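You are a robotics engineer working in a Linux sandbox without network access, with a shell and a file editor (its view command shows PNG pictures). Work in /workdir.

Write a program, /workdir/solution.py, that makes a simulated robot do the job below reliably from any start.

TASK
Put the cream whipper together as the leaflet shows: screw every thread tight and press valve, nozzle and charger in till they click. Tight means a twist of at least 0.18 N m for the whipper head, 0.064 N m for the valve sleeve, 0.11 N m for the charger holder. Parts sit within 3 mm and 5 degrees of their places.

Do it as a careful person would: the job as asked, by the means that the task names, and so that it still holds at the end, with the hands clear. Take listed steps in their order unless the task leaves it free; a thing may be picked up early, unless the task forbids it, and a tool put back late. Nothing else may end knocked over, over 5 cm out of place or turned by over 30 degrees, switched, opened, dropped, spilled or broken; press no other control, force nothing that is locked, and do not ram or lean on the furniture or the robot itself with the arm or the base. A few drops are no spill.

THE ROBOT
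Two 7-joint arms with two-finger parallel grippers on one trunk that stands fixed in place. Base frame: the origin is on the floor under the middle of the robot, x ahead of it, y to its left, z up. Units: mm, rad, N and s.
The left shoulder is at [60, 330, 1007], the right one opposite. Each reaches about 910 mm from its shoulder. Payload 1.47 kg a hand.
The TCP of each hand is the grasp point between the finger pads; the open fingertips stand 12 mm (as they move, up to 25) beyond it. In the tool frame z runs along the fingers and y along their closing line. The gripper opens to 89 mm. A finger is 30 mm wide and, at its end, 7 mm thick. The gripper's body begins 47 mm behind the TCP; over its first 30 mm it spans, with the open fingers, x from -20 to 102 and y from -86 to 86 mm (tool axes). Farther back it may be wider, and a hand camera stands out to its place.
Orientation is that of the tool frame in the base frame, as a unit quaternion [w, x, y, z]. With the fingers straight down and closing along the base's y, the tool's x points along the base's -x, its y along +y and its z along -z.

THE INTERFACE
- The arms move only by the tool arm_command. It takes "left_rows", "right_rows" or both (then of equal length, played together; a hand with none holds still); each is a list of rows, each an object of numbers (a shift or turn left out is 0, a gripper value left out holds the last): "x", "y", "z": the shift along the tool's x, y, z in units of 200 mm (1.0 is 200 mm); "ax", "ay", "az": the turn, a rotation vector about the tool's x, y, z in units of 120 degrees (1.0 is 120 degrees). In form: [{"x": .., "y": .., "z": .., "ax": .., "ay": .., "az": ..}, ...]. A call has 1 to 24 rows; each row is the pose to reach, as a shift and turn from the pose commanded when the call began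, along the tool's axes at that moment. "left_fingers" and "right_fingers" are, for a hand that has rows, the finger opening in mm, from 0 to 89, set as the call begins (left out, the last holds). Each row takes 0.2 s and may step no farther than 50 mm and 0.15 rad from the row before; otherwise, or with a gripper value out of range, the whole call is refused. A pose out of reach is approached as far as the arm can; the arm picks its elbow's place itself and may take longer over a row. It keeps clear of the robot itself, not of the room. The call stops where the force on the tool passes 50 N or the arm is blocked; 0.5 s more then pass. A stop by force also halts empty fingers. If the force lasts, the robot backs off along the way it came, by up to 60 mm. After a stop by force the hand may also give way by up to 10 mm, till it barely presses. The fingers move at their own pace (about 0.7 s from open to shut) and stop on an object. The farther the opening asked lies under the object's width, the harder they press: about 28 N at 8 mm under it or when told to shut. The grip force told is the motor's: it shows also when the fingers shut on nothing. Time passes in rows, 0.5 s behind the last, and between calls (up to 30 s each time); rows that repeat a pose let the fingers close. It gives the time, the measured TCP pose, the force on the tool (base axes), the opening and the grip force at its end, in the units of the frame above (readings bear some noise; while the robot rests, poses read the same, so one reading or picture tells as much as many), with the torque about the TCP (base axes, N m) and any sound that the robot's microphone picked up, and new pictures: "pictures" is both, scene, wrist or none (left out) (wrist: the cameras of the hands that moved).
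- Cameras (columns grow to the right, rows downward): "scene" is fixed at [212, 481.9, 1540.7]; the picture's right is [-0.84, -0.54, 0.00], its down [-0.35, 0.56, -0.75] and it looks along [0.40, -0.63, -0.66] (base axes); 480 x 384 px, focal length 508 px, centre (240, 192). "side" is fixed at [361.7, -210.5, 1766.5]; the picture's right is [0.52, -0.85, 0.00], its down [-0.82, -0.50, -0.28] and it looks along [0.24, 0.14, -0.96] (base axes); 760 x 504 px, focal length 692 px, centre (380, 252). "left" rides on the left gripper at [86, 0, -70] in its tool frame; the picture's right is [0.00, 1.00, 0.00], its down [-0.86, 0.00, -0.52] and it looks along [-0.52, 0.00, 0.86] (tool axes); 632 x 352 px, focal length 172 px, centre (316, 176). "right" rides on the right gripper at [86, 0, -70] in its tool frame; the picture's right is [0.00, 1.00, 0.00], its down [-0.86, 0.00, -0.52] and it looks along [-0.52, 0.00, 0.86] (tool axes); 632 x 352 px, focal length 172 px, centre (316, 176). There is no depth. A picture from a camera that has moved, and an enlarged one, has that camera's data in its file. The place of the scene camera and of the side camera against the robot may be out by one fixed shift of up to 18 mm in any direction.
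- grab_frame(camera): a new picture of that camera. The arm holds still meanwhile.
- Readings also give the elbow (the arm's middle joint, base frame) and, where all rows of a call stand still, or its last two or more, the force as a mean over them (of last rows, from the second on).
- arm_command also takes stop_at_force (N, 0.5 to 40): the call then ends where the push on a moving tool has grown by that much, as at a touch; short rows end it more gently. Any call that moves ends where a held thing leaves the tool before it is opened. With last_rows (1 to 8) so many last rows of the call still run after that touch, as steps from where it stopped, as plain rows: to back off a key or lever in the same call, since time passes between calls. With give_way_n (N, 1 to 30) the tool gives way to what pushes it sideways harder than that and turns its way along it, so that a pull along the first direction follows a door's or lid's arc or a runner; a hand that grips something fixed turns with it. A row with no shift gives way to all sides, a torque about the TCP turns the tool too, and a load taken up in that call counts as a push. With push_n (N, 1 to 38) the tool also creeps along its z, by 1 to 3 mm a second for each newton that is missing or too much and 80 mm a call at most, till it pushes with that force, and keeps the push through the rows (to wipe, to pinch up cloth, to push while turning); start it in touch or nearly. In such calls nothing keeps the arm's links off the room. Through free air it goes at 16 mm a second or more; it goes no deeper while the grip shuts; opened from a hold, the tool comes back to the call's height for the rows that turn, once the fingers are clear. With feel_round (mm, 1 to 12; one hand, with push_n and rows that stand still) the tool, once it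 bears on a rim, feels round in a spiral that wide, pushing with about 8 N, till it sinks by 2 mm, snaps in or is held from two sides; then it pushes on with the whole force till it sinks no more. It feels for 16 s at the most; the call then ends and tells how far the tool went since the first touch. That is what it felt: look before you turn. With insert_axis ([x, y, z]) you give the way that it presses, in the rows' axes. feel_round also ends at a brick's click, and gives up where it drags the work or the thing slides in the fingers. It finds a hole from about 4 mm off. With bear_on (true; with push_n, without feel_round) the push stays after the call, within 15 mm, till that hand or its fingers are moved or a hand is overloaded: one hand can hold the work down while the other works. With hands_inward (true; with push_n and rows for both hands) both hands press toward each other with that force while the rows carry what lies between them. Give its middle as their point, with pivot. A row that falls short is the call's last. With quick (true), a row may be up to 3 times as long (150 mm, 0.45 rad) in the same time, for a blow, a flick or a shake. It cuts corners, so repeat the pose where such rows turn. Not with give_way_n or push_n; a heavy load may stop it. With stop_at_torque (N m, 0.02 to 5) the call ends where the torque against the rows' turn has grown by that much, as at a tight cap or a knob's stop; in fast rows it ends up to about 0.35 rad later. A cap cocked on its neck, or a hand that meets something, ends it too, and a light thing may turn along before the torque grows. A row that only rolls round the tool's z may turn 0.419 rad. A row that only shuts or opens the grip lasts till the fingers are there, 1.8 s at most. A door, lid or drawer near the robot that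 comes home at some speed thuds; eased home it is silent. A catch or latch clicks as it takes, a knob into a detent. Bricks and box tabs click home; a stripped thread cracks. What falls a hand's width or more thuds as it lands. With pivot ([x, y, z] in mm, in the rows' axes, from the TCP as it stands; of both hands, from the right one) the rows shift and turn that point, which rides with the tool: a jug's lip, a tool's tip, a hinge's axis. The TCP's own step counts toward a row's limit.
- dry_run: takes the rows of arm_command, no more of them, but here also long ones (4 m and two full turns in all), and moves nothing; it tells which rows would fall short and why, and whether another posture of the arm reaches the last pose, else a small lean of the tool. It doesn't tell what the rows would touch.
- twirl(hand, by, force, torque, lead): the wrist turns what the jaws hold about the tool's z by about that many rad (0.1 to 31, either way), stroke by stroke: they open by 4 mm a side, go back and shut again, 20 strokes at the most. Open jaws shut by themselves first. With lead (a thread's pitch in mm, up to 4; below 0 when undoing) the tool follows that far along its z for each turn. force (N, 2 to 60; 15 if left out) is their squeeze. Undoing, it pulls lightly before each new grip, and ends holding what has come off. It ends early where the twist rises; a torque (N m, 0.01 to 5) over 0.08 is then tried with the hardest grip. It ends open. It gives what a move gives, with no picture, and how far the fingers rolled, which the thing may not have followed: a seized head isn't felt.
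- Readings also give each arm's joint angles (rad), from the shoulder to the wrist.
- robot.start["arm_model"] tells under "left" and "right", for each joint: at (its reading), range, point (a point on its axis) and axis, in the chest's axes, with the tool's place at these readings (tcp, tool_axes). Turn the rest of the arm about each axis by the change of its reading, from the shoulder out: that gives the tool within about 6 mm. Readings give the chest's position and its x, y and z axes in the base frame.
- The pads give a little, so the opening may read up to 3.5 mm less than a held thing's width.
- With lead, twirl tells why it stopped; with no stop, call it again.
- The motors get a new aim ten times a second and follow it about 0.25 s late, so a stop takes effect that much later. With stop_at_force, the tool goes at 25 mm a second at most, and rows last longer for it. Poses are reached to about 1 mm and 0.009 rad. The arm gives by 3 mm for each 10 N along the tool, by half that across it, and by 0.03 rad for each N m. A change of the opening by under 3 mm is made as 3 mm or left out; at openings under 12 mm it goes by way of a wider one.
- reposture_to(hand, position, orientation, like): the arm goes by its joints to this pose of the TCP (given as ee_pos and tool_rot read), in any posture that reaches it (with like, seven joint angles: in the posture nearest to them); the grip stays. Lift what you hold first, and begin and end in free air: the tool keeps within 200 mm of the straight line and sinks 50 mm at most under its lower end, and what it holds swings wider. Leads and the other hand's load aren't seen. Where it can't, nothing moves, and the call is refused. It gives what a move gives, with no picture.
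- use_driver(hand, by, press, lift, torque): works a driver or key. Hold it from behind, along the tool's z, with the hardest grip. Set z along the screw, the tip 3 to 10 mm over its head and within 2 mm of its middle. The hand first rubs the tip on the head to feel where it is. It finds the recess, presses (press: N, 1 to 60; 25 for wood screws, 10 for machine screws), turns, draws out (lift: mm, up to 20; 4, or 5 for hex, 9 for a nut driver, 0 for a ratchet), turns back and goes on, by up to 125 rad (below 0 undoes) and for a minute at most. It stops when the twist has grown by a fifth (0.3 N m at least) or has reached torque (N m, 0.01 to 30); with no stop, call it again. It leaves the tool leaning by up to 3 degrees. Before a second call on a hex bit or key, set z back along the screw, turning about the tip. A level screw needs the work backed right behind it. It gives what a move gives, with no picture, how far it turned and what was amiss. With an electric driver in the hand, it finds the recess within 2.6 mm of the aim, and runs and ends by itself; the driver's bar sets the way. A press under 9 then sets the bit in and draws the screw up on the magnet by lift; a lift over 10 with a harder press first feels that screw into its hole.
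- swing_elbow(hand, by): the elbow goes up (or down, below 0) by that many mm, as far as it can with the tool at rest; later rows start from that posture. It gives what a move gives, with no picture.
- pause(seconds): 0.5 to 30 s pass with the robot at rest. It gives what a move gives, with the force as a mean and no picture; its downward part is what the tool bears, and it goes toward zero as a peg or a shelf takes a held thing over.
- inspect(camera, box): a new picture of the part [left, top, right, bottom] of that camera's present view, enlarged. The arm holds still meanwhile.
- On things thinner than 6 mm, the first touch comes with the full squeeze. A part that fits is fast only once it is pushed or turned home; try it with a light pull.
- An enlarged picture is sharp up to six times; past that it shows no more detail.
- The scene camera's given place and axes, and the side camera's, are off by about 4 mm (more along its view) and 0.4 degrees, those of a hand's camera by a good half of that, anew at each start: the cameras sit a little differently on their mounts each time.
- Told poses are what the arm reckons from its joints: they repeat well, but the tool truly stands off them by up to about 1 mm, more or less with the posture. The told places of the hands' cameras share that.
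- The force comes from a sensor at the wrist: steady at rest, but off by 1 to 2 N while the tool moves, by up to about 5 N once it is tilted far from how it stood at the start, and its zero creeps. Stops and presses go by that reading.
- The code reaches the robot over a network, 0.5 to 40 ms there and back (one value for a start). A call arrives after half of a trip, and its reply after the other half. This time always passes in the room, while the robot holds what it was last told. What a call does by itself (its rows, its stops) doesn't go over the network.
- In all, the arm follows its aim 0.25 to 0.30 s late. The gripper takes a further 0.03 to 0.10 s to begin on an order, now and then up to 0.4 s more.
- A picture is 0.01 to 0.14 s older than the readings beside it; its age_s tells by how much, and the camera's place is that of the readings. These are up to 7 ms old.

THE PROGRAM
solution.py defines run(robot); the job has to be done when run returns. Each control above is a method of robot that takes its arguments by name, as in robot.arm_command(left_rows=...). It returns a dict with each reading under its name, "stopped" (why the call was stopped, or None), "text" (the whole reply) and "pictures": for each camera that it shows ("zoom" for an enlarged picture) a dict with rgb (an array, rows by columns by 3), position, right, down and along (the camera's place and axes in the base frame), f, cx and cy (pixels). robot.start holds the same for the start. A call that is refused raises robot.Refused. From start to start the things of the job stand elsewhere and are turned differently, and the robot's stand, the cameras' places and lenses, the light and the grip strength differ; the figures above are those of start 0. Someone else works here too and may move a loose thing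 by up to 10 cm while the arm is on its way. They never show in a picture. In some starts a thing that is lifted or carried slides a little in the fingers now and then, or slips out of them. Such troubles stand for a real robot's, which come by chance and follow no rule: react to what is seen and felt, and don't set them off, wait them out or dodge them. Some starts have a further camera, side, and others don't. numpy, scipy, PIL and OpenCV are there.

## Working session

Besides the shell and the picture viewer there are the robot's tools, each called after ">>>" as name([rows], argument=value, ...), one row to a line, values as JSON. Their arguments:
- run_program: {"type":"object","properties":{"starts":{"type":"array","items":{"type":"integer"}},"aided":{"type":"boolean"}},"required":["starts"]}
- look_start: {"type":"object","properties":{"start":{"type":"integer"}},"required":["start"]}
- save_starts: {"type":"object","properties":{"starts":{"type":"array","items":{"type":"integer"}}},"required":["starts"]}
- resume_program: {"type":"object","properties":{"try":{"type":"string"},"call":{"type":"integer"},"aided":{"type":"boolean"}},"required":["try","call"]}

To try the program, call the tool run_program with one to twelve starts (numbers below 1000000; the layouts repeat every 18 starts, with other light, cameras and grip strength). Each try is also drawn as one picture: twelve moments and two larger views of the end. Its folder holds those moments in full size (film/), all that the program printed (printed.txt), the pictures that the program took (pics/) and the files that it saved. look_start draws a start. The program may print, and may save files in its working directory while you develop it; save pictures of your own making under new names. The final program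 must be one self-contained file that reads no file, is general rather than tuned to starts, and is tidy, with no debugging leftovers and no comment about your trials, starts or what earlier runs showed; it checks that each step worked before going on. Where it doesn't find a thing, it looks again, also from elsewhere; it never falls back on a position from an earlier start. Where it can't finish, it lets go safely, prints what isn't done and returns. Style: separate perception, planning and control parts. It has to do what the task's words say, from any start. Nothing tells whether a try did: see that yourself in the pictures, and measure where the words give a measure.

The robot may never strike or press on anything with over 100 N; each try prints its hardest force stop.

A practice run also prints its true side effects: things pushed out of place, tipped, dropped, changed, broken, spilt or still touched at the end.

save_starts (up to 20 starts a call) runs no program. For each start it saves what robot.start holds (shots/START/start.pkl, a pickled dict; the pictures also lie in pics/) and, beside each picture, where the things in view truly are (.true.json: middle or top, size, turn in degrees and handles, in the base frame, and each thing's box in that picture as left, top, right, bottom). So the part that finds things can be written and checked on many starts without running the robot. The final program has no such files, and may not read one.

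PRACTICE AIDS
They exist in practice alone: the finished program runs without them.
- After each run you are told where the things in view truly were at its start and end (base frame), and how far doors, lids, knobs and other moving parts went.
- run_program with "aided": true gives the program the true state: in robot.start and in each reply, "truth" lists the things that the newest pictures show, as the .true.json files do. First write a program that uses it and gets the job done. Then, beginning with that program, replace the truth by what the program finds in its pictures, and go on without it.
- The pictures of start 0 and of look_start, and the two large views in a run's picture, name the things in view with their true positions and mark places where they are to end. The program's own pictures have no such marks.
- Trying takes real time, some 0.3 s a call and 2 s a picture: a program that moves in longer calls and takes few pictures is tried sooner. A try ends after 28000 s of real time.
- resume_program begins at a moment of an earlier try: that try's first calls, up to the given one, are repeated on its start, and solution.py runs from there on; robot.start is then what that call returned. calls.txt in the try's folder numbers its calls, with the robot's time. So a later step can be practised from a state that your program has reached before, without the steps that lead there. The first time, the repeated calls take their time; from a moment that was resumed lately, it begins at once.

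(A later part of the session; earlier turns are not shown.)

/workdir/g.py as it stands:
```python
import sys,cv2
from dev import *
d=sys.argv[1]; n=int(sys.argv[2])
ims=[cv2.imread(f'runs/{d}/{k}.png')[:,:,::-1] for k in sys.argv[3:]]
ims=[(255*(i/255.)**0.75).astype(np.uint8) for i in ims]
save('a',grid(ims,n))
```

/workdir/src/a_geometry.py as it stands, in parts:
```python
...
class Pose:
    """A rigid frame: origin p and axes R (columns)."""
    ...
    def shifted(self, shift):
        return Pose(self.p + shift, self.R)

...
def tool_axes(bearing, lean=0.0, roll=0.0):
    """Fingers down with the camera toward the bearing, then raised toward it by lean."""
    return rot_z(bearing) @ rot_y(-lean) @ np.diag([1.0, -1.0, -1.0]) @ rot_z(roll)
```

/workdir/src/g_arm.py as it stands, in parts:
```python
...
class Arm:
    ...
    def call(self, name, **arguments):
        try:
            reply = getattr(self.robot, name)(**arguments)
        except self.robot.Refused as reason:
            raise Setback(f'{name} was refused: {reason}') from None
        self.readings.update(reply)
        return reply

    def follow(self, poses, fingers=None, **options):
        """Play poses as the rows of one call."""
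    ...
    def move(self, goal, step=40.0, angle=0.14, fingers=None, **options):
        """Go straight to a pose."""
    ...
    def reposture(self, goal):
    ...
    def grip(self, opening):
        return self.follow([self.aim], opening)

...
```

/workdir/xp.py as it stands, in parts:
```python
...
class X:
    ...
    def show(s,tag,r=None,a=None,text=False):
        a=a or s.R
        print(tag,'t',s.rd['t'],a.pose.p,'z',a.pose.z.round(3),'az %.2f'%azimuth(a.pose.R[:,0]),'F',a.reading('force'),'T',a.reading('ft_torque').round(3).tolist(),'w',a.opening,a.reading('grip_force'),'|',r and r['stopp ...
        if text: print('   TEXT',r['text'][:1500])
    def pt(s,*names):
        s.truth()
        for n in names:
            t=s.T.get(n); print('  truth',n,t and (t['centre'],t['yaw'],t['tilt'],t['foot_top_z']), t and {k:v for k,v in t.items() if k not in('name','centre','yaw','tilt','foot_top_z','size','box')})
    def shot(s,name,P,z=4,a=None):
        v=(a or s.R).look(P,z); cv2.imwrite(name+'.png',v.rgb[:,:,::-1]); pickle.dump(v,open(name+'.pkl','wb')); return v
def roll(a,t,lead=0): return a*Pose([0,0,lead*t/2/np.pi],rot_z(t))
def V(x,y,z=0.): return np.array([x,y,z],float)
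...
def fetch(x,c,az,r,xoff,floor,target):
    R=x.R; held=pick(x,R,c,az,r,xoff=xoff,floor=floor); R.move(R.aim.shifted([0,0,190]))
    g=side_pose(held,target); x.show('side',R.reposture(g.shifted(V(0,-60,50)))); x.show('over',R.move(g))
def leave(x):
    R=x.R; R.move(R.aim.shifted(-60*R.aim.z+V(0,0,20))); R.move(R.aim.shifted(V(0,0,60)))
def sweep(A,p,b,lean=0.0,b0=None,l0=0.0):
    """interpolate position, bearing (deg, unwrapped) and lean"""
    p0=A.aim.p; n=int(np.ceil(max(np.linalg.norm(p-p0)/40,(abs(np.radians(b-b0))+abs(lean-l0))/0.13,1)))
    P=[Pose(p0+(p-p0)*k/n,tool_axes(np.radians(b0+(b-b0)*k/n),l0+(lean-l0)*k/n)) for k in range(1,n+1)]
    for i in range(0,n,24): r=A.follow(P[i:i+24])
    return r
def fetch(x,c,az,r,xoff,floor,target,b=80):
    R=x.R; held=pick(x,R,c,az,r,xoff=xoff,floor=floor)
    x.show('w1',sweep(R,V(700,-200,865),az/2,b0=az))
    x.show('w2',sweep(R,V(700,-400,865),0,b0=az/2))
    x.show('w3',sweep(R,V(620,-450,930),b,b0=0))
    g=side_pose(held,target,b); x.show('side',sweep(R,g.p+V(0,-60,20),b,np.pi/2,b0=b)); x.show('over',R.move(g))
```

>>> resume_program(try="019_start3", call=135, aided=true)

```text
start 3: the program ran to its end; ended at 214 s after 27 calls; force stops 0; side effects: whip bottle is still touched; picture: runs/021_start3/film.png
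truly, at the start (base frame, mm): whipper bottle middle [711.0, -235.0, 847.0], turned -111.0 degrees; red seal middle [662.0, -58.0, 795.0], turned 132.0 degrees; whipper head middle [664.0, -138.0, 800.0], turned 89.0 degrees; blue valve middle [511.0, 136.0, 787.0], turned 127.0 degrees; valve sleeve middle [618.0, 160.0, 791.0], turned -20.0 degrees; star nozzle middle [531.0, 66.0, 788.0], turned -8.0 degrees; cream charger middle [671.0, 179.0, 789.0], turned -131.0 degrees; charger holder middle [556.0, -113.0, 794.0], turned -127.0 degrees; whipper parts board middle [645.0, 27.0, 794.0], turned -89.0 degrees
truly, at the end (base frame, mm): whipper bottle middle [591.0, -319.0, 848.0], turned -112.0 degrees; whipper head middle [582.0, -318.0, 920.0], turned 80.0 degrees; blue valve middle [588.0, -335.0, 941.0], turned -88.0 degrees; valve sleeve middle [588.0, -335.0, 951.0], turned -179.0 degrees; star nozzle middle [531.0, 66.0, 788.0], turned -8.0 degrees; cream charger middle [683.0, 89.0, 799.0], turned 19.0 degrees; charger holder middle [556.0, -113.0, 794.0], turned -127.0 degrees; leaflet middle [905.0, -215.0, 913.0], turned -90.0 degrees; whipper parts board middle [645.0, 27.0, 794.0], turned -89.0 degrees; teaspoon middle [892.0, -526.0, 834.0], turned -75.0 degrees; small black cup middle [898.0, -555.0, 808.0], turned -90.0 degrees; kitchen scale tare button middle [804.0, 65.0, 799.0], slid to -0.0 (shut 0.0, open 2.0)
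truly, parts that move: kitchen scale tare button slides from 0 (shut) to 2 (open) mm: -0 at the start, -0 to -0 on the way, -0 at the end; blender speed dial turns from 0 (shut) to 135 (open) degrees: 0 at the start, 0 to 0 on the way, 0 at the end
above t 172.1 [593.    5.9 906.8] z [-0. -0. -1.] az -1.57 F [ 0.3  0.1 -0.5] T [-0.01, 0.05, -0.01] w 30.5 0.1 | None | {}
grip t 174.6 [592.7   5.7 816.1] z [-0. -0. -1.] az -1.57 F [ 0.5  0.1 -0.3] T [-0.01, 0.09, -0.01] w 21.6 22.8 | None | {}
lift t 175.5 [592.6   5.6 861. ] z [-0. -0. -1.] az -1.57 F [ 0.2 -0.1 -1. ] T [-0.02, 0.04, 0.01] w 21.6 22.8 | None | {}
w1 t 177.5 [ 699.9 -198.2  865.5] z [-0.  0. -1.] az -0.78 F [0.8 0.7 0.1] T [-0.08, 0.1, 0.01] w 21.6 22.3 | None | {}
w2 t 179.6 [ 700.1 -400.   864.9] z [-0.  0. -1.] az -0.00 F [ 0.8 -0.1 -0.7] T [-0.01, 0.13, -0.01] w 21.6 23.1 | None | {}
w3 t 182.5 [ 619.5 -450.2  929.7] z [-0. -0. -1.] az 1.39 F [ 0.5  0.3 -0.5] T [-0.05, 0.07, -0.01] w 21.6 23.4 | None | {}
side t 185.8 [ 585.7 -410.  1000.3] z [0.17 0.98 0.  ] az -2.44 F [ 0.1  0.1 -0.6] T [0.04, -0.03, 0.0] w 21.6 23.4 | None | {}
over t 186.7 [ 585.3 -349.8  979.6] z [ 0.18  0.98 -0.  ] az 0.70 F [ 0.1  0.6 -0.8] T [0.06, -0.02, -0.02] w 21.6 22.8 | None | {}
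  truth sleeve ([588.0, -335.0, 974.0], -179.0, 0, [956.0, 992.0]) {}
  truth valve ([588.0, -335.0, 941.0], -88.0, 1, [930.0, 952.0]) {}
down t 190.2 [ 585.5 -349.6  956. ] z [0.17 0.98 0.  ] az 0.00 F [-0.1  0.5  0.1] T [0.02, -0.04, -0.01] w 21.3 23.1 | stopped in row 14 (right hand): the force on the tool changed by as much as was asked; the commanded pose now lies on the row's line, as far along as  | {}
  truth sleeve ([588.0, -335.0, 951.0], -179.0, 0, [933.0, 969.0]) {}
  truth head ([582.0, -318.0, 920.0], 81.0, 0, [900.0, 940.0]) {}
  truth bottle ([591.0, -319.0, 847.0], -112.0, 0, [780.0, 915.0]) {}
feel t 207.5 [ 583.5 -350.8  955.6] z [0.19 0.98 0.01] az -2.36 F [4.  3.  5.5] T [0.07, -0.16, -0.12] w 21.3 22.4 | None | {'the right tool went since the first touch': [-2.2, -1.2, -0.3]}
  truth sleeve ([586.0, -336.0, 951.0], -179.0, 1, [933.0, 969.0]) {}
  truth head ([581.0, -318.0, 920.0], 80.0, 1, [900.0, 941.0]) {}
  truth bottle ([590.0, -320.0, 848.0], -112.0, 1, [780.0, 916.0]) {}
open t 208.9 [ 583.5 -350.8  955.6] z [0.19 0.98 0.01] az -2.31 F [ 0.   0.3 -0.4] T [0.03, -0.01, -0.03] w 35.6 0.0 | None | {}
  truth sleeve ([588.0, -335.0, 951.0], -179.0, 0, [933.0, 969.0]) {}
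  truth sleeve ([588.0, -335.0, 951.0], -179.0, 0, [933.0, 969.0]) {}
top t 214.2 [ 588.5 -335.5 1050.5] z [ 0.  0. -1.] az 0.00 F [ 0.2  0.1 -0.1] T [-0.02, 0.05, 0.0] w 35.6 0.0 | None | {}
```

```bash
cd /workdir; tail -1 runs/021_start3/calls.txt; python g.py 021_start3 2 v0 v1 v2 v3
```

```text
162 214.2 s reposture_to
```

View /workdir/view/a.png

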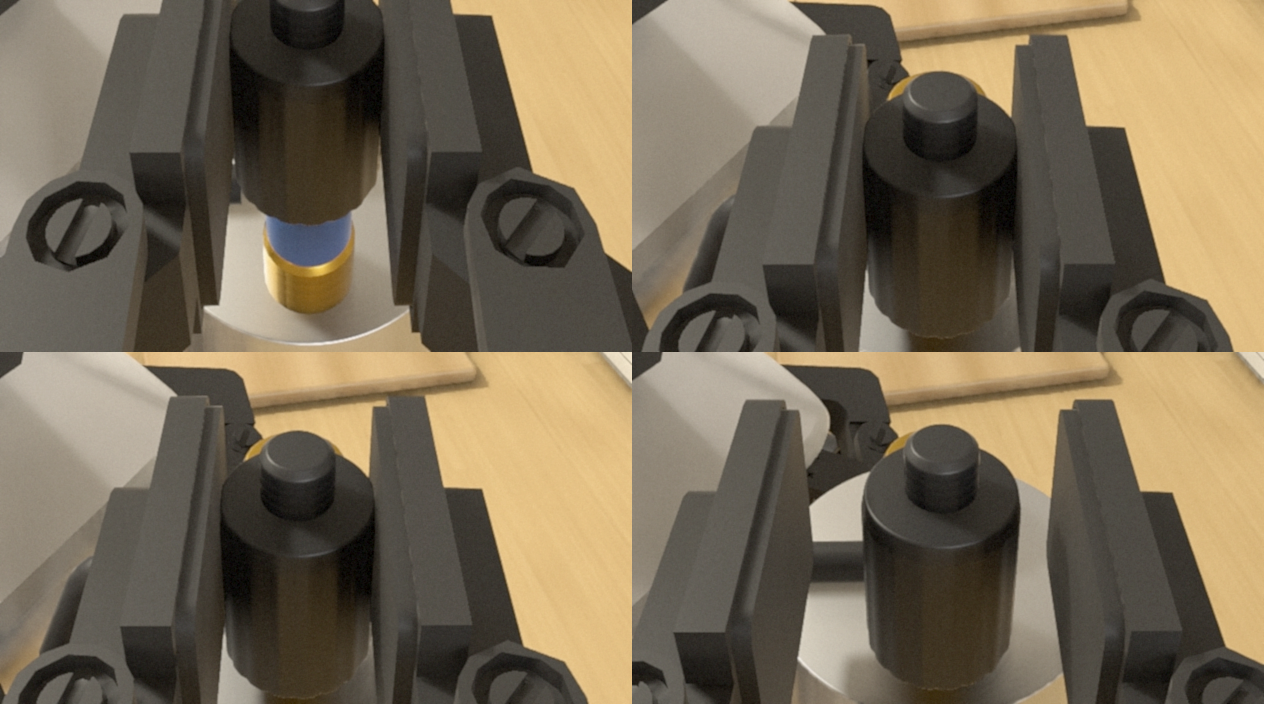

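```bash
cd /workdir; cat > solution.py <<'E'
import sys; sys.path[:0]=['/workdir']
from xp import *
def run(robot):
    x=X(robot,3); R,L=x.R,x.L; boss=V(588,-335,940)
    R.move(Pose(V(588,-335,974),tool_axes(0)),fingers=32)
    x.shot('v0',boss+V(0,0,15),5)
    for k in range(6):
        r=R.call('twirl',hand='right',by=3.14,force=15,torque=0.1,lead=2); x.show('twirl',r); print(r['text'].split('chest axes')[1][50:]); x.pt('sleeve','head')
        if r['stopped']: break
E
```

```text
(no output)
```

>>> resume_program(try="021_start3", call=162, aided=true)

```text
start 3: the program ran to its end; ended at 323 s after 14 calls; force stops 0; side effects: whip bottle is still touched; picture: runs/022_start3/film.png
truly, at the start (base frame, mm): whipper bottle middle [711.0, -235.0, 847.0], turned -111.0 degrees; red seal middle [662.0, -58.0, 795.0], turned 132.0 degrees; whipper head middle [664.0, -138.0, 800.0], turned 89.0 degrees; blue valve middle [511.0, 136.0, 787.0], turned 127.0 degrees; valve sleeve middle [618.0, 160.0, 791.0], turned -20.0 degrees; star nozzle middle [531.0, 66.0, 788.0], turned -8.0 degrees; cream charger middle [671.0, 179.0, 789.0], turned -131.0 degrees; charger holder middle [556.0, -113.0, 794.0], turned -127.0 degrees; whipper parts board middle [645.0, 27.0, 794.0], turned -89.0 degrees
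truly, at the end (base frame, mm): whipper bottle middle [591.0, -319.0, 847.0], turned -113.0 degrees; whipper head middle [582.0, -317.0, 920.0], turned 80.0 degrees; blue valve middle [588.0, -335.0, 941.0], turned -89.0 degrees; valve sleeve middle [588.0, -335.0, 946.0], turned -176.0 degrees; star nozzle middle [531.0, 66.0, 788.0], turned -8.0 degrees; cream charger middle [683.0, 89.0, 799.0], turned 19.0 degrees; charger holder middle [556.0, -113.0, 794.0], turned -127.0 degrees; leaflet middle [905.0, -215.0, 913.0], turned -90.0 degrees; whipper parts board middle [645.0, 27.0, 794.0], turned -89.0 degrees; teaspoon middle [892.0, -526.0, 834.0], turned -75.0 degrees; small black cup middle [898.0, -555.0, 808.0], turned -90.0 degrees; kitchen scale tare button middle [804.0, 65.0, 799.0], slid to -0.0 (shut 0.0, open 2.0)
truly, parts that move: kitchen scale tare button slides from 0 (shut) to 2 (open) mm: -0 at the start, -0 to -0 on the way, -0 at the end; blender speed dial turns from 0 (shut) to 135 (open) degrees: 0 at the start, 0 to 0 on the way, 0 at the end
twirl t 231.8 [ 587.9 -335.5  972.7] z [-0.01 -0.   -1.  ] az -0.00 F [ 0.5  0.  -0.1] T [-0.01, 0.09, -0.01] w 32.8 0.1 | None | {'fingers rolled': 3.142, 'strokes': 3}
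0]]
stops so far: 1, the hardest at 50 N
fingers rolled: 3.142
strokes: 3
  truth sleeve ([588.0, -335.0, 950.0], 1.0, 0, [932.0, 968.0]) {}
  truth head ([582.0, -318.0, 920.0], 80.0, 0, [900.0, 940.0]) {}
twirl t 248.8 [ 588.5 -334.3  971.6] z [-0.01 -0.01 -1.  ] az -0.00 F [ 0.3  0.6 -0.3] T [-0.09, 0.06, 0.0] w 32.8 0.1 | None | {'fingers rolled': 3.142, 'strokes': 3}
0]]
stops so far: 1, the hardest at 50 N
fingers rolled: 3.142
strokes: 3
  truth sleeve ([588.0, -335.0, 949.0], -179.0, 0, [931.0, 967.0]) {}
  truth head ([582.0, -318.0, 920.0], 80.0, 0, [900.0, 940.0]) {}
twirl t 265.7 [ 588.6 -334.2  970.7] z [-0.01 -0.01 -1.  ] az -0.00 F [ 0.3 -0.1 -0.4] T [0.01, 0.03, 0.0] w 32.8 0.0 | None | {'fingers rolled': 3.142, 'strokes': 3}
0]]
stops so far: 1, the hardest at 50 N
fingers rolled: 3.142
strokes: 3
  truth sleeve ([588.0, -335.0, 948.0], 1.0, 0, [930.0, 966.0]) {}
  truth head ([582.0, -317.0, 920.0], 80.0, 0, [900.0, 940.0]) {}
twirl t 282.4 [ 587.7 -333.9  969.8] z [-0.   -0.02 -1.  ] az -0.01 F [ 0.3  0.  -0.2] T [-0.01, 0.05, 0.0] w 32.8 0.1 | None | {'fingers rolled': 3.142, 'strokes': 3}
0]]
stops so far: 1, the hardest at 50 N
fingers rolled: 3.142
strokes: 3
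  truth sleeve ([588.0, -335.0, 948.0], -178.0, 0, [930.0, 966.0]) {}
  truth head ([582.0, -317.0, 920.0], 80.0, 0, [900.0, 940.0]) {}
twirl t 299.3 [ 587.6 -334.   968.9] z [-0.   -0.02 -1.  ] az -0.01 F [ 0.7  0.3 -0.6] T [-0.06, 0.11, 0.0] w 33.9 0.1 | None | {'fingers rolled': 3.142, 'strokes': 3}
0]]
stops so far: 1, the hardest at 50 N
fingers rolled: 3.142
strokes: 3
  truth sleeve ([588.0, -335.0, 947.0], 3.0, 0, [929.0, 965.0]) {}
  truth head ([582.0, -317.0, 920.0], 80.0, 0, [900.0, 940.0]) {}
twirl t 322.5 [ 588.1 -334.1  968.2] z [-0.01 -0.02 -1.  ] az 0.02 F [ 0.4 -0.2 -0.7] T [0.03, 0.08, 0.01] w 32.8 0.0 | the twist at the wrist rose to the torque asked for | {'fingers rolled': 2.81, 'strokes': 4}
0]]
stops so far: 1, the hardest at 50 N
fingers rolled: 2.81
strokes: 4
stopped: the twist at the wrist rose to the torque asked for
  truth sleeve ([588.0, -335.0, 946.0], -176.0, 0, [928.0, 964.0]) {}
  truth head ([582.0, -317.0, 920.0], 80.0, 0, [900.0, 940.0]) {}
```

```bash
cd /workdir
tail -1 runs/022_start3/calls.txt; cat > solution.py <<'E'
import sys; sys.path[:0]=['/workdir']
from xp import *
def run(robot):
    x=X(robot,3); R,L=x.R,x.L; boss=V(588,-335,940)
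    R.move(Pose(V(588,-335,969),tool_axes(0))); x.show('grip',R.grip(0))
    for k in range(4): x.show('rest',R.call('pause',seconds=1.0))
    for k in range(10):
        x.show('turn',R.follow([roll(R.aim,0.06)]*4)); x.show('   rest',R.call('pause',seconds=1.0)); x.pt('sleeve')
E
```

```text
176 322.5 s grab_frame
```

>>> resume_program(try="022_start3", call=176, aided=true)

```text
start 3: the program ran to its end; ended at 352 s after 36 calls; force stops 0; side effects: whip bottle is still touched; whip sleeve is still touched; picture: runs/023_start3/film.png
truly, at the start (base frame, mm): whipper bottle middle [711.0, -235.0, 847.0], turned -111.0 degrees; red seal middle [662.0, -58.0, 795.0], turned 132.0 degrees; whipper head middle [664.0, -138.0, 800.0], turned 89.0 degrees; blue valve middle [511.0, 136.0, 787.0], turned 127.0 degrees; valve sleeve middle [618.0, 160.0, 791.0], turned -20.0 degrees; star nozzle middle [531.0, 66.0, 788.0], turned -8.0 degrees; cream charger middle [671.0, 179.0, 789.0], turned -131.0 degrees; charger holder middle [556.0, -113.0, 794.0], turned -127.0 degrees; whipper parts board middle [645.0, 27.0, 794.0], turned -89.0 degrees
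truly, at the end (base frame, mm): whipper bottle middle [588.0, -317.0, 848.0], turned -118.0 degrees; whipper head middle [580.0, -315.0, 920.0], turned 73.0 degrees; valve sleeve middle [584.0, -333.0, 946.0], turned 173.0 degrees; star nozzle middle [531.0, 66.0, 788.0], turned -8.0 degrees; cream charger middle [683.0, 89.0, 799.0], turned 19.0 degrees; charger holder middle [556.0, -113.0, 794.0], turned -127.0 degrees; leaflet middle [905.0, -215.0, 913.0], turned -90.0 degrees; whipper parts board middle [645.0, 27.0, 794.0], turned -89.0 degrees; teaspoon middle [892.0, -526.0, 834.0], turned -75.0 degrees; small black cup middle [898.0, -555.0, 808.0], turned -90.0 degrees; kitchen scale tare button middle [804.0, 65.0, 799.0], slid to -0.0 (shut 0.0, open 2.0)
truly, parts that move: kitchen scale tare button slides from 0 (shut) to 2 (open) mm: -0 at the start, -0 to -0 on the way, -0 at the end
0.06, 0.02, 0.04] w 22.1 27.8 | None | {}
   rest t 331.8 [ 587.7 -334.1  969.6] z [ 0. -0. -1.] az -0.18 F [-0.1  3.8 -0.1] T [-0.05, -0.04, 0.03] w 22.1 28.2 | None | {}
  truth sleeve ([584.0, -334.0, 946.0], 174.0, 1, [928.0, 964.0]) {}
turn t 333.2 [ 588.1 -334.4  969.6] z [ 0.  0. -1.] az -0.23 F [-0.2  2.7 -0.6] T [0.04, 0.04, 0.09] w 21.6 27.8 | None | {}
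   rest t 334.8 [ 588.1 -334.4  969.6] z [ 0.  0. -1.] az -0.23 F [ 0.2  2.7 -0.4] T [0.03, 0.09, 0.09] w 21.6 27.9 | None | {}
  truth sleeve ([584.0, -333.0, 946.0], 174.0, 1, [928.0, 964.0]) {}
turn t 336.2 [ 587.6 -334.5  969.3] z [ 0. -0. -1.] az -0.30 F [ 1.2  2.8 -0.3] T [0.04, 0.0, 0.04] w 21.6 28.3 | None | {}
   rest t 337.7 [ 587.5 -334.5  969.3] z [ 0.  0. -1.] az -0.30 F [ 1.1  2.6 -0.5] T [0.05, 0.01, 0.04] w 21.6 28.3 | None | {}
  truth sleeve ([584.0, -333.0, 946.0], 174.0, 1, [928.0, 964.0]) {}
turn t 339.1 [ 588.1 -334.8  969.4] z [ 0.  0. -1.] az -0.35 F [ 0.4  1.8 -0.6] T [0.03, 0.06, 0.16] w 21.6 28.3 | None | {}
   rest t 340.6 [ 588.1 -334.6  969.4] z [ 0.  0. -1.] az -0.36 F [ 0.3  1.8 -0.5] T [-0.06, 0.05, 0.12] w 21.6 28.4 | None | {}
  truth sleeve ([584.0, -333.0, 946.0], 174.0, 1, [928.0, 965.0]) {}
turn t 342.0 [ 588.1 -334.6  969.4] z [ 0.  0. -1.] az -0.41 F [ 0.1  0.4 -0.4] T [0.0, 0.02, 0.21] w 21.6 28.1 | None | {}
   rest t 343.6 [ 588.1 -334.5  969.4] z [ 0.  0. -1.] az -0.41 F [ 0.1  0.4 -0.3] T [-0.02, 0.05, 0.16] w 21.6 28.1 | None | {}
  truth sleeve ([584.0, -333.0, 946.0], 174.0, 1, [928.0, 965.0]) {}
turn t 345.0 [ 588.1 -334.7  969.4] z [ 0.  0. -1.] az -0.47 F [ 0.4 -0.1 -0.2] T [-0.1, 0.07, 0.21] w 21.6 28.1 | None | {}
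   rest t 346.5 [ 588.1 -334.7  969.4] z [ 0.  0. -1.] az -0.47 F [ 0.   0.2 -0.2] T [-0.14, 0.03, 0.17] w 21.6 28.6 | None | {}
  truth sleeve ([584.0, -333.0, 946.0], 173.0, 1, [928.0, 964.0]) {}
turn t 347.9 [ 588.1 -334.9  969.4] z [ 0. -0. -1.] az -0.54 F [ 0.2 -0.4 -0.2] T [-0.08, 0.11, 0.21] w 22.1 27.5 | None | {}
   rest t 349.4 [ 588.1 -334.9  969.4] z [ 0. -0. -1.] az -0.54 F [-0.2 -0.4 -0.4] T [-0.05, 0.07, 0.15] w 22.1 27.6 | None | {}
  truth sleeve ([584.0, -333.0, 946.0], 173.0, 1, [928.0, 964.0]) {}
turn t 350.8 [ 588.1 -335.2  969.4] z [ 0. -0. -1.] az -0.59 F [ 0.5 -0.1 -0.7] T [-0.07, 0.14, 0.19] w 22.1 28.0 | None | {}
   rest t 352.4 [ 588.1 -335.2  969.4] z [ 0. -0. -1.] az -0.60 F [ 0.5 -0.1 -0.5] T [-0.05, 0.13, 0.16] w 22.1 28.0 | None | {}
  truth sleeve ([584.0, -333.0, 946.0], 173.0, 1, [928.0, 964.0]) {}
```

```bash
cd /workdir; cut -c1-250 runs/023_start3/printed.txt | head -12; tail -1 runs/023_start3/calls.txt
```

```text
grip t 316.9 [ 587.3 -333.1  969.5] z [ 0.  0. -1.] az 0.00 F [0.  3.  0.2] T [0.07, 0.15, -0.01] w 22.1 27.3 | None | {}
rest t 318.5 [ 587.3 -333.1  969.5] z [ 0.  0. -1.] az 0.00 F [-0.3  2.7  0.2] T [0.11, 0.11, 0.0] w 22.1 27.6 | None | {}
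rest t 320.0 [ 587.3 -333.1  969.5] z [ 0.  0. -1.] az 0.00 F [0.  2.9 0. ] T [0.08, 0.14, 0.0] w 22.1 28.0 | None | {}
rest t 321.5 [ 587.3 -333.1  969.5] z [ 0.  0. -1.] az 0.00 F [-0.2  3.1  0.2] T [0.05, 0.1, -0.01] w 22.1 27.3 | None | {}
rest t 323.1 [ 587.3 -333.1  969.5] z [ 0.  0. -1.] az 0.00 F [-0.1  2.9  0. ] T [0.08, 0.12, 0.0] w 22.1 27.7 | None | {}
turn t 324.4 [ 587.4 -333.4  969.6] z [ 0. -0. -1.] az -0.06 F [ 0.6  2.9 -0.4] T [0.01, 0.05, 0.09] w 22.1 27.4 | None | {}
   rest t 326.0 [ 587.4 -333.4  969.6] z [ 0. -0. -1.] az -0.06 F [ 0.6  2.7 -0.4] T [0.04, 0.04, 0.08] w 22.1 28.3 | None | {}
  truth sleeve ([583.0, -333.0, 946.0], 179.0, 1, [928.0, 964.0]) {}
turn t 327.4 [ 587.8 -333.9  969.6] z [-0.  0. -1.] az -0.12 F [-0.1  2.9 -0.3] T [-0.08, 0.12, 0.1] w 22.1 28.1 | None | {}
   rest t 328.9 [ 587.8 -333.9  969.6] z [-0.  0. -1.] az -0.12 F [-0.3  3.  -0.5] T [-0.09, 0.1, 0.09] w 22.1 27.9 | None | {}
  truth sleeve ([584.0, -334.0, 946.0], 176.0, 1, [928.0, 964.0]) {}
turn t 330.3 [ 587.7 -334.1  969.6] z [ 0. -0. -1.] az -0.18 F [ 0.3  3.8 -0.2] T [-0.06, 0.02, 0.04] w 22.1 27.8 | None | {}
212 352.4 s grab_frame
```

```bash
cd /workdir
cat > solution.py <<'E'
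import sys; sys.path[:0]=['/workdir']
from xp import *
def run(robot):
    x=X(robot,3); R,L=x.R,x.L
    R.grip(89); R.move(R.aim.shifted([0,0,60])); L.grip(75); x.pt('head','bottle'); b=V(*x.T['bottle']['centre'][:2]); yaw=x.T['head']['yaw']
    sweep(R,b+V(0,0,1030),yaw+90-180,b0=-34); R.move(Pose(b+V(0,0,912+22),tool_axes(np.radians(yaw-90)))); x.show('grip',R.grip(45))
    R.move(R.aim.shifted([0,0,2.5])); sweep(R,R.aim.p,-190,b0=yaw-90) if False else sweep(R,R.aim.p,-170,b0=yaw-90); R.move(R.aim.shifted([0,0,-2.5]),step=1); L.grip(45); R.grip(89); R.move(R.aim.shifted([0,0,110]))
    x.pt('head','bottle','sleeve')
    R.reposture(Pose(V(650,-250,1080),tool_axes(0)))
    s=V(*x.T['sleeve']['centre'][:2],956)
    fetch(x,V(531,66),82,9,-1,780,s+V(0,0,8+18+4)); x.pt('nozzle','sleeve'); x.shot('v0',s+V(0,0,15),5)
    x.show('down',R.move(R.aim.shifted([0,0,-14]),step=1,stop_at_force=3)); x.pt('nozzle'); x.shot('v1',s+V(0,0,15),5)
    r=R.follow([R.aim],push_n=12,feel_round=3,insert_axis=[-1,0,0]); x.show('feel',r);  x.pt('nozzle','sleeve'); x.shot('v2',s+V(0,0,15),5)
    x.show('open',R.grip(32)); x.pt('nozzle'); x.shot('v3',s+V(0,0,15),5)
    leave(x); R.reposture(Pose(V(650,-250,1100),tool_axes(0))); x.pt('charger','head','bottle')
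    R.reposture(Pose(V(640,0,1000),tool_axes(0.5))); x.shot('c',V(683,89,799),4)
E
```

```text
(no output)
```

>>> resume_program(try="023_start3", call=212, aided=true)

```text
start 3: the program ran to its end; ended at 408 s after 41 calls; force stops 0; side effects: whip bottle is still touched; picture: runs/024_start3/film.png
truly, at the start (base frame, mm): whipper bottle middle [711.0, -235.0, 847.0], turned -111.0 degrees; red seal middle [662.0, -58.0, 795.0], turned 132.0 degrees; whipper head middle [664.0, -138.0, 800.0], turned 89.0 degrees; blue valve middle [511.0, 136.0, 787.0], turned 127.0 degrees; valve sleeve middle [618.0, 160.0, 791.0], turned -20.0 degrees; star nozzle middle [531.0, 66.0, 788.0], turned -8.0 degrees; cream charger middle [671.0, 179.0, 789.0], turned -131.0 degrees; charger holder middle [556.0, -113.0, 794.0], turned -127.0 degrees; whipper parts board middle [645.0, 27.0, 794.0], turned -89.0 degrees
truly, at the end (base frame, mm): whipper bottle middle [587.0, -316.0, 848.0], turned 89.0 degrees; whipper head middle [596.0, -314.0, 920.0], turned -80.0 degrees; valve sleeve middle [584.0, -300.0, 946.0], turned 20.0 degrees; star nozzle middle [585.0, -299.0, 974.0], turned 58.0 degrees; cream charger middle [683.0, 89.0, 799.0], turned 19.0 degrees; charger holder middle [556.0, -113.0, 794.0], turned -127.0 degrees; whipper parts board middle [645.0, 28.0, 794.0], turned -89.0 degrees; kitchen scale tare button middle [804.0, 65.0, 799.0], slid to -0.0 (shut 0.0, open 2.0); leaflet middle [905.0, -215.0, 913.0], turned -90.0 degrees; kitchen scale middle [890.0, 120.0, 789.0], turned -90.0 degrees; teaspoon middle [892.0, -526.0, 834.0], turned -75.0 degrees; small black cup middle [898.0, -555.0, 808.0], turned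 -90.0 degrees
truly, parts that move: kitchen scale tare button slides from 0 (shut) to 2 (open) mm: -0 at the start, -0 to -0 on the way, -0 at the end; blender speed dial turns from 0 (shut) to 135 (open) degrees: 0 at the start, 0 to 0 on the way, 0 at the end
900.0, 940.0]) {}
  truth bottle ([586.0, -316.0, 848.0], 89.0, 0, [780.0, 915.0]) {}
  truth sleeve ([583.0, -300.0, 946.0], 20.0, 0, [928.0, 964.0]) {}
above t 376.1 [530.7  64.7 896.7] z [ 0.  0. -1.] az 1.43 F [ 0.3 -0.3 -0.6] T [0.04, 0.06, -0.01] w 88.8 0.0 | None | {}
grip t 379.0 [530.5  65.1 807.3] z [ 0.  0. -1.] az 1.43 F [ 0.5  0.1 -0.6] T [-0.01, 0.09, 0.0] w 16.8 23.8 | None | {}
lift t 379.9 [530.5  65.2 850.9] z [-0. -0. -1.] az 1.43 F [ 0.2  0.2 -1.1] T [-0.04, 0.03, -0.02] w 16.8 23.2 | None | {}
w1 t 382.1 [ 699.6 -198.8  864.8] z [-0.  0. -1.] az 0.72 F [-0.1  0.8 -0.6] T [-0.1, 0.01, -0.01] w 16.8 23.6 | None | {}
w2 t 384.0 [ 699.9 -400.4  865.9] z [ 0.  0. -1.] az 0.00 F [ 0.2  0.  -0.6] T [-0.01, 0.05, -0.01] w 16.8 23.1 | None | {}
w3 t 386.8 [ 620.2 -449.9  930.4] z [ 0. -0. -1.] az 1.40 F [ 0.5  0.3 -0.5] T [-0.06, 0.08, -0.02] w 16.8 23.3 | None | {}
side t 389.9 [ 580.1 -376.8 1005. ] z [ 0.18  0.98 -0.  ] az 2.27 F [ 0.1  0.4 -0.7] T [0.07, -0.03, -0.02] w 16.5 22.9 | None | {}
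over t 391.1 [ 579.6 -318.   985.3] z [0.17 0.98 0.  ] az -0.87 F [ 0.3  0.8 -0.7] T [0.07, -0.03, -0.01] w 16.5 23.2 | None | {}
  truth nozzle ([583.0, -301.0, 987.0], 57.0, 0, [969.0, 1005.0]) {}
  truth sleeve ([584.0, -300.0, 946.0], 20.0, 0, [928.0, 964.0]) {}
down t 393.2 [ 580.3 -317.7  980.8] z [0.17 0.98 0.  ] az -0.41 F [ 0.   0.7 -0.7] T [0.06, -0.03, -0.03] w 16.5 23.9 | stopped in row 8 (right hand): the force on the tool changed by as much as was asked; the commanded pose now lies on the row's line, as far along as t | {}
  truth nozzle ([583.0, -300.0, 983.0], 57.0, 0, [965.0, 1001.0]) {}
feel t 399.8 [ 580.7 -317.3  971.8] z [0.17 0.98 0.04] az -1.88 F [-0.3  0.2 -0.6] T [0.05, -0.01, 0.01] w 16.5 23.6 | stopped in row 1 (right hand): it sank and bears again, or is held from two sides; the commanded pose is now the measured one | {'the right tool went since the first touch': [0.5, -0.1, -6.6], 'heard': 'snap'}
  truth nozzle ([584.0, -300.0, 974.0], 57.0, 2, [956.0, 993.0]) {}
  truth sleeve ([584.0, -300.0, 946.0], 20.0, 0, [928.0, 964.0]) {}
open t 400.9 [ 580.8 -317.4  973. ] z [0.17 0.98 0.04] az -1.88 F [ 0.3  1.  -0.6] T [0.08, -0.03, -0.01] w 31.9 0.0 | None | {}
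  truth nozzle ([584.0, -300.0, 974.0], 57.0, 2, [956.0, 993.0]) {}
  truth charger ([683.0, 89.0, 799.0], 19.0, 90, [788.0, 810.0]) {}
  truth head ([595.0, -314.0, 920.0], -80.0, 0, [900.0, 940.0]) {}
  truth bottle ([587.0, -316.0, 848.0], 89.0, 0, [780.0, 915.0]) {}
```

```bash
cd /workdir; cut -c1-250 runs/024_start3/printed.txt | head -8; tail -1 runs/024_start3/calls.txt; python g.py 024_start3 3 v0 v1 v2 v3 c
```

```text
  truth head ([578.0, -314.0, 920.0], 74.0, 0, [900.0, 940.0]) {}
  truth bottle ([587.0, -316.0, 847.0], -118.0, 0, [780.0, 915.0]) {}
grip t 359.2 [ 586.2 -316.   933.8] z [-0. -0. -1.] az -0.29 F [-0.1 -0.1  0. ] T [-0.01, 0.04, -0.01] w 56.8 27.7 | None | {}
  truth head ([595.0, -314.0, 920.0], -80.0, 0, [900.0, 940.0]) {}
  truth bottle ([586.0, -316.0, 848.0], 89.0, 0, [780.0, 915.0]) {}
  truth sleeve ([583.0, -300.0, 946.0], 20.0, 0, [928.0, 964.0]) {}
above t 376.1 [530.7  64.7 896.7] z [ 0.  0. -1.] az 1.43 F [ 0.3 -0.3 -0.6] T [0.04, 0.06, -0.01] w 88.8 0.0 | None | {}
grip t 379.0 [530.5  65.1 807.3] z [ 0.  0. -1.] az 1.43 F [ 0.5  0.1 -0.6] T [-0.01, 0.09, 0.0] w 16.8 23.8 | None | {}
253 407.6 s inspect
```

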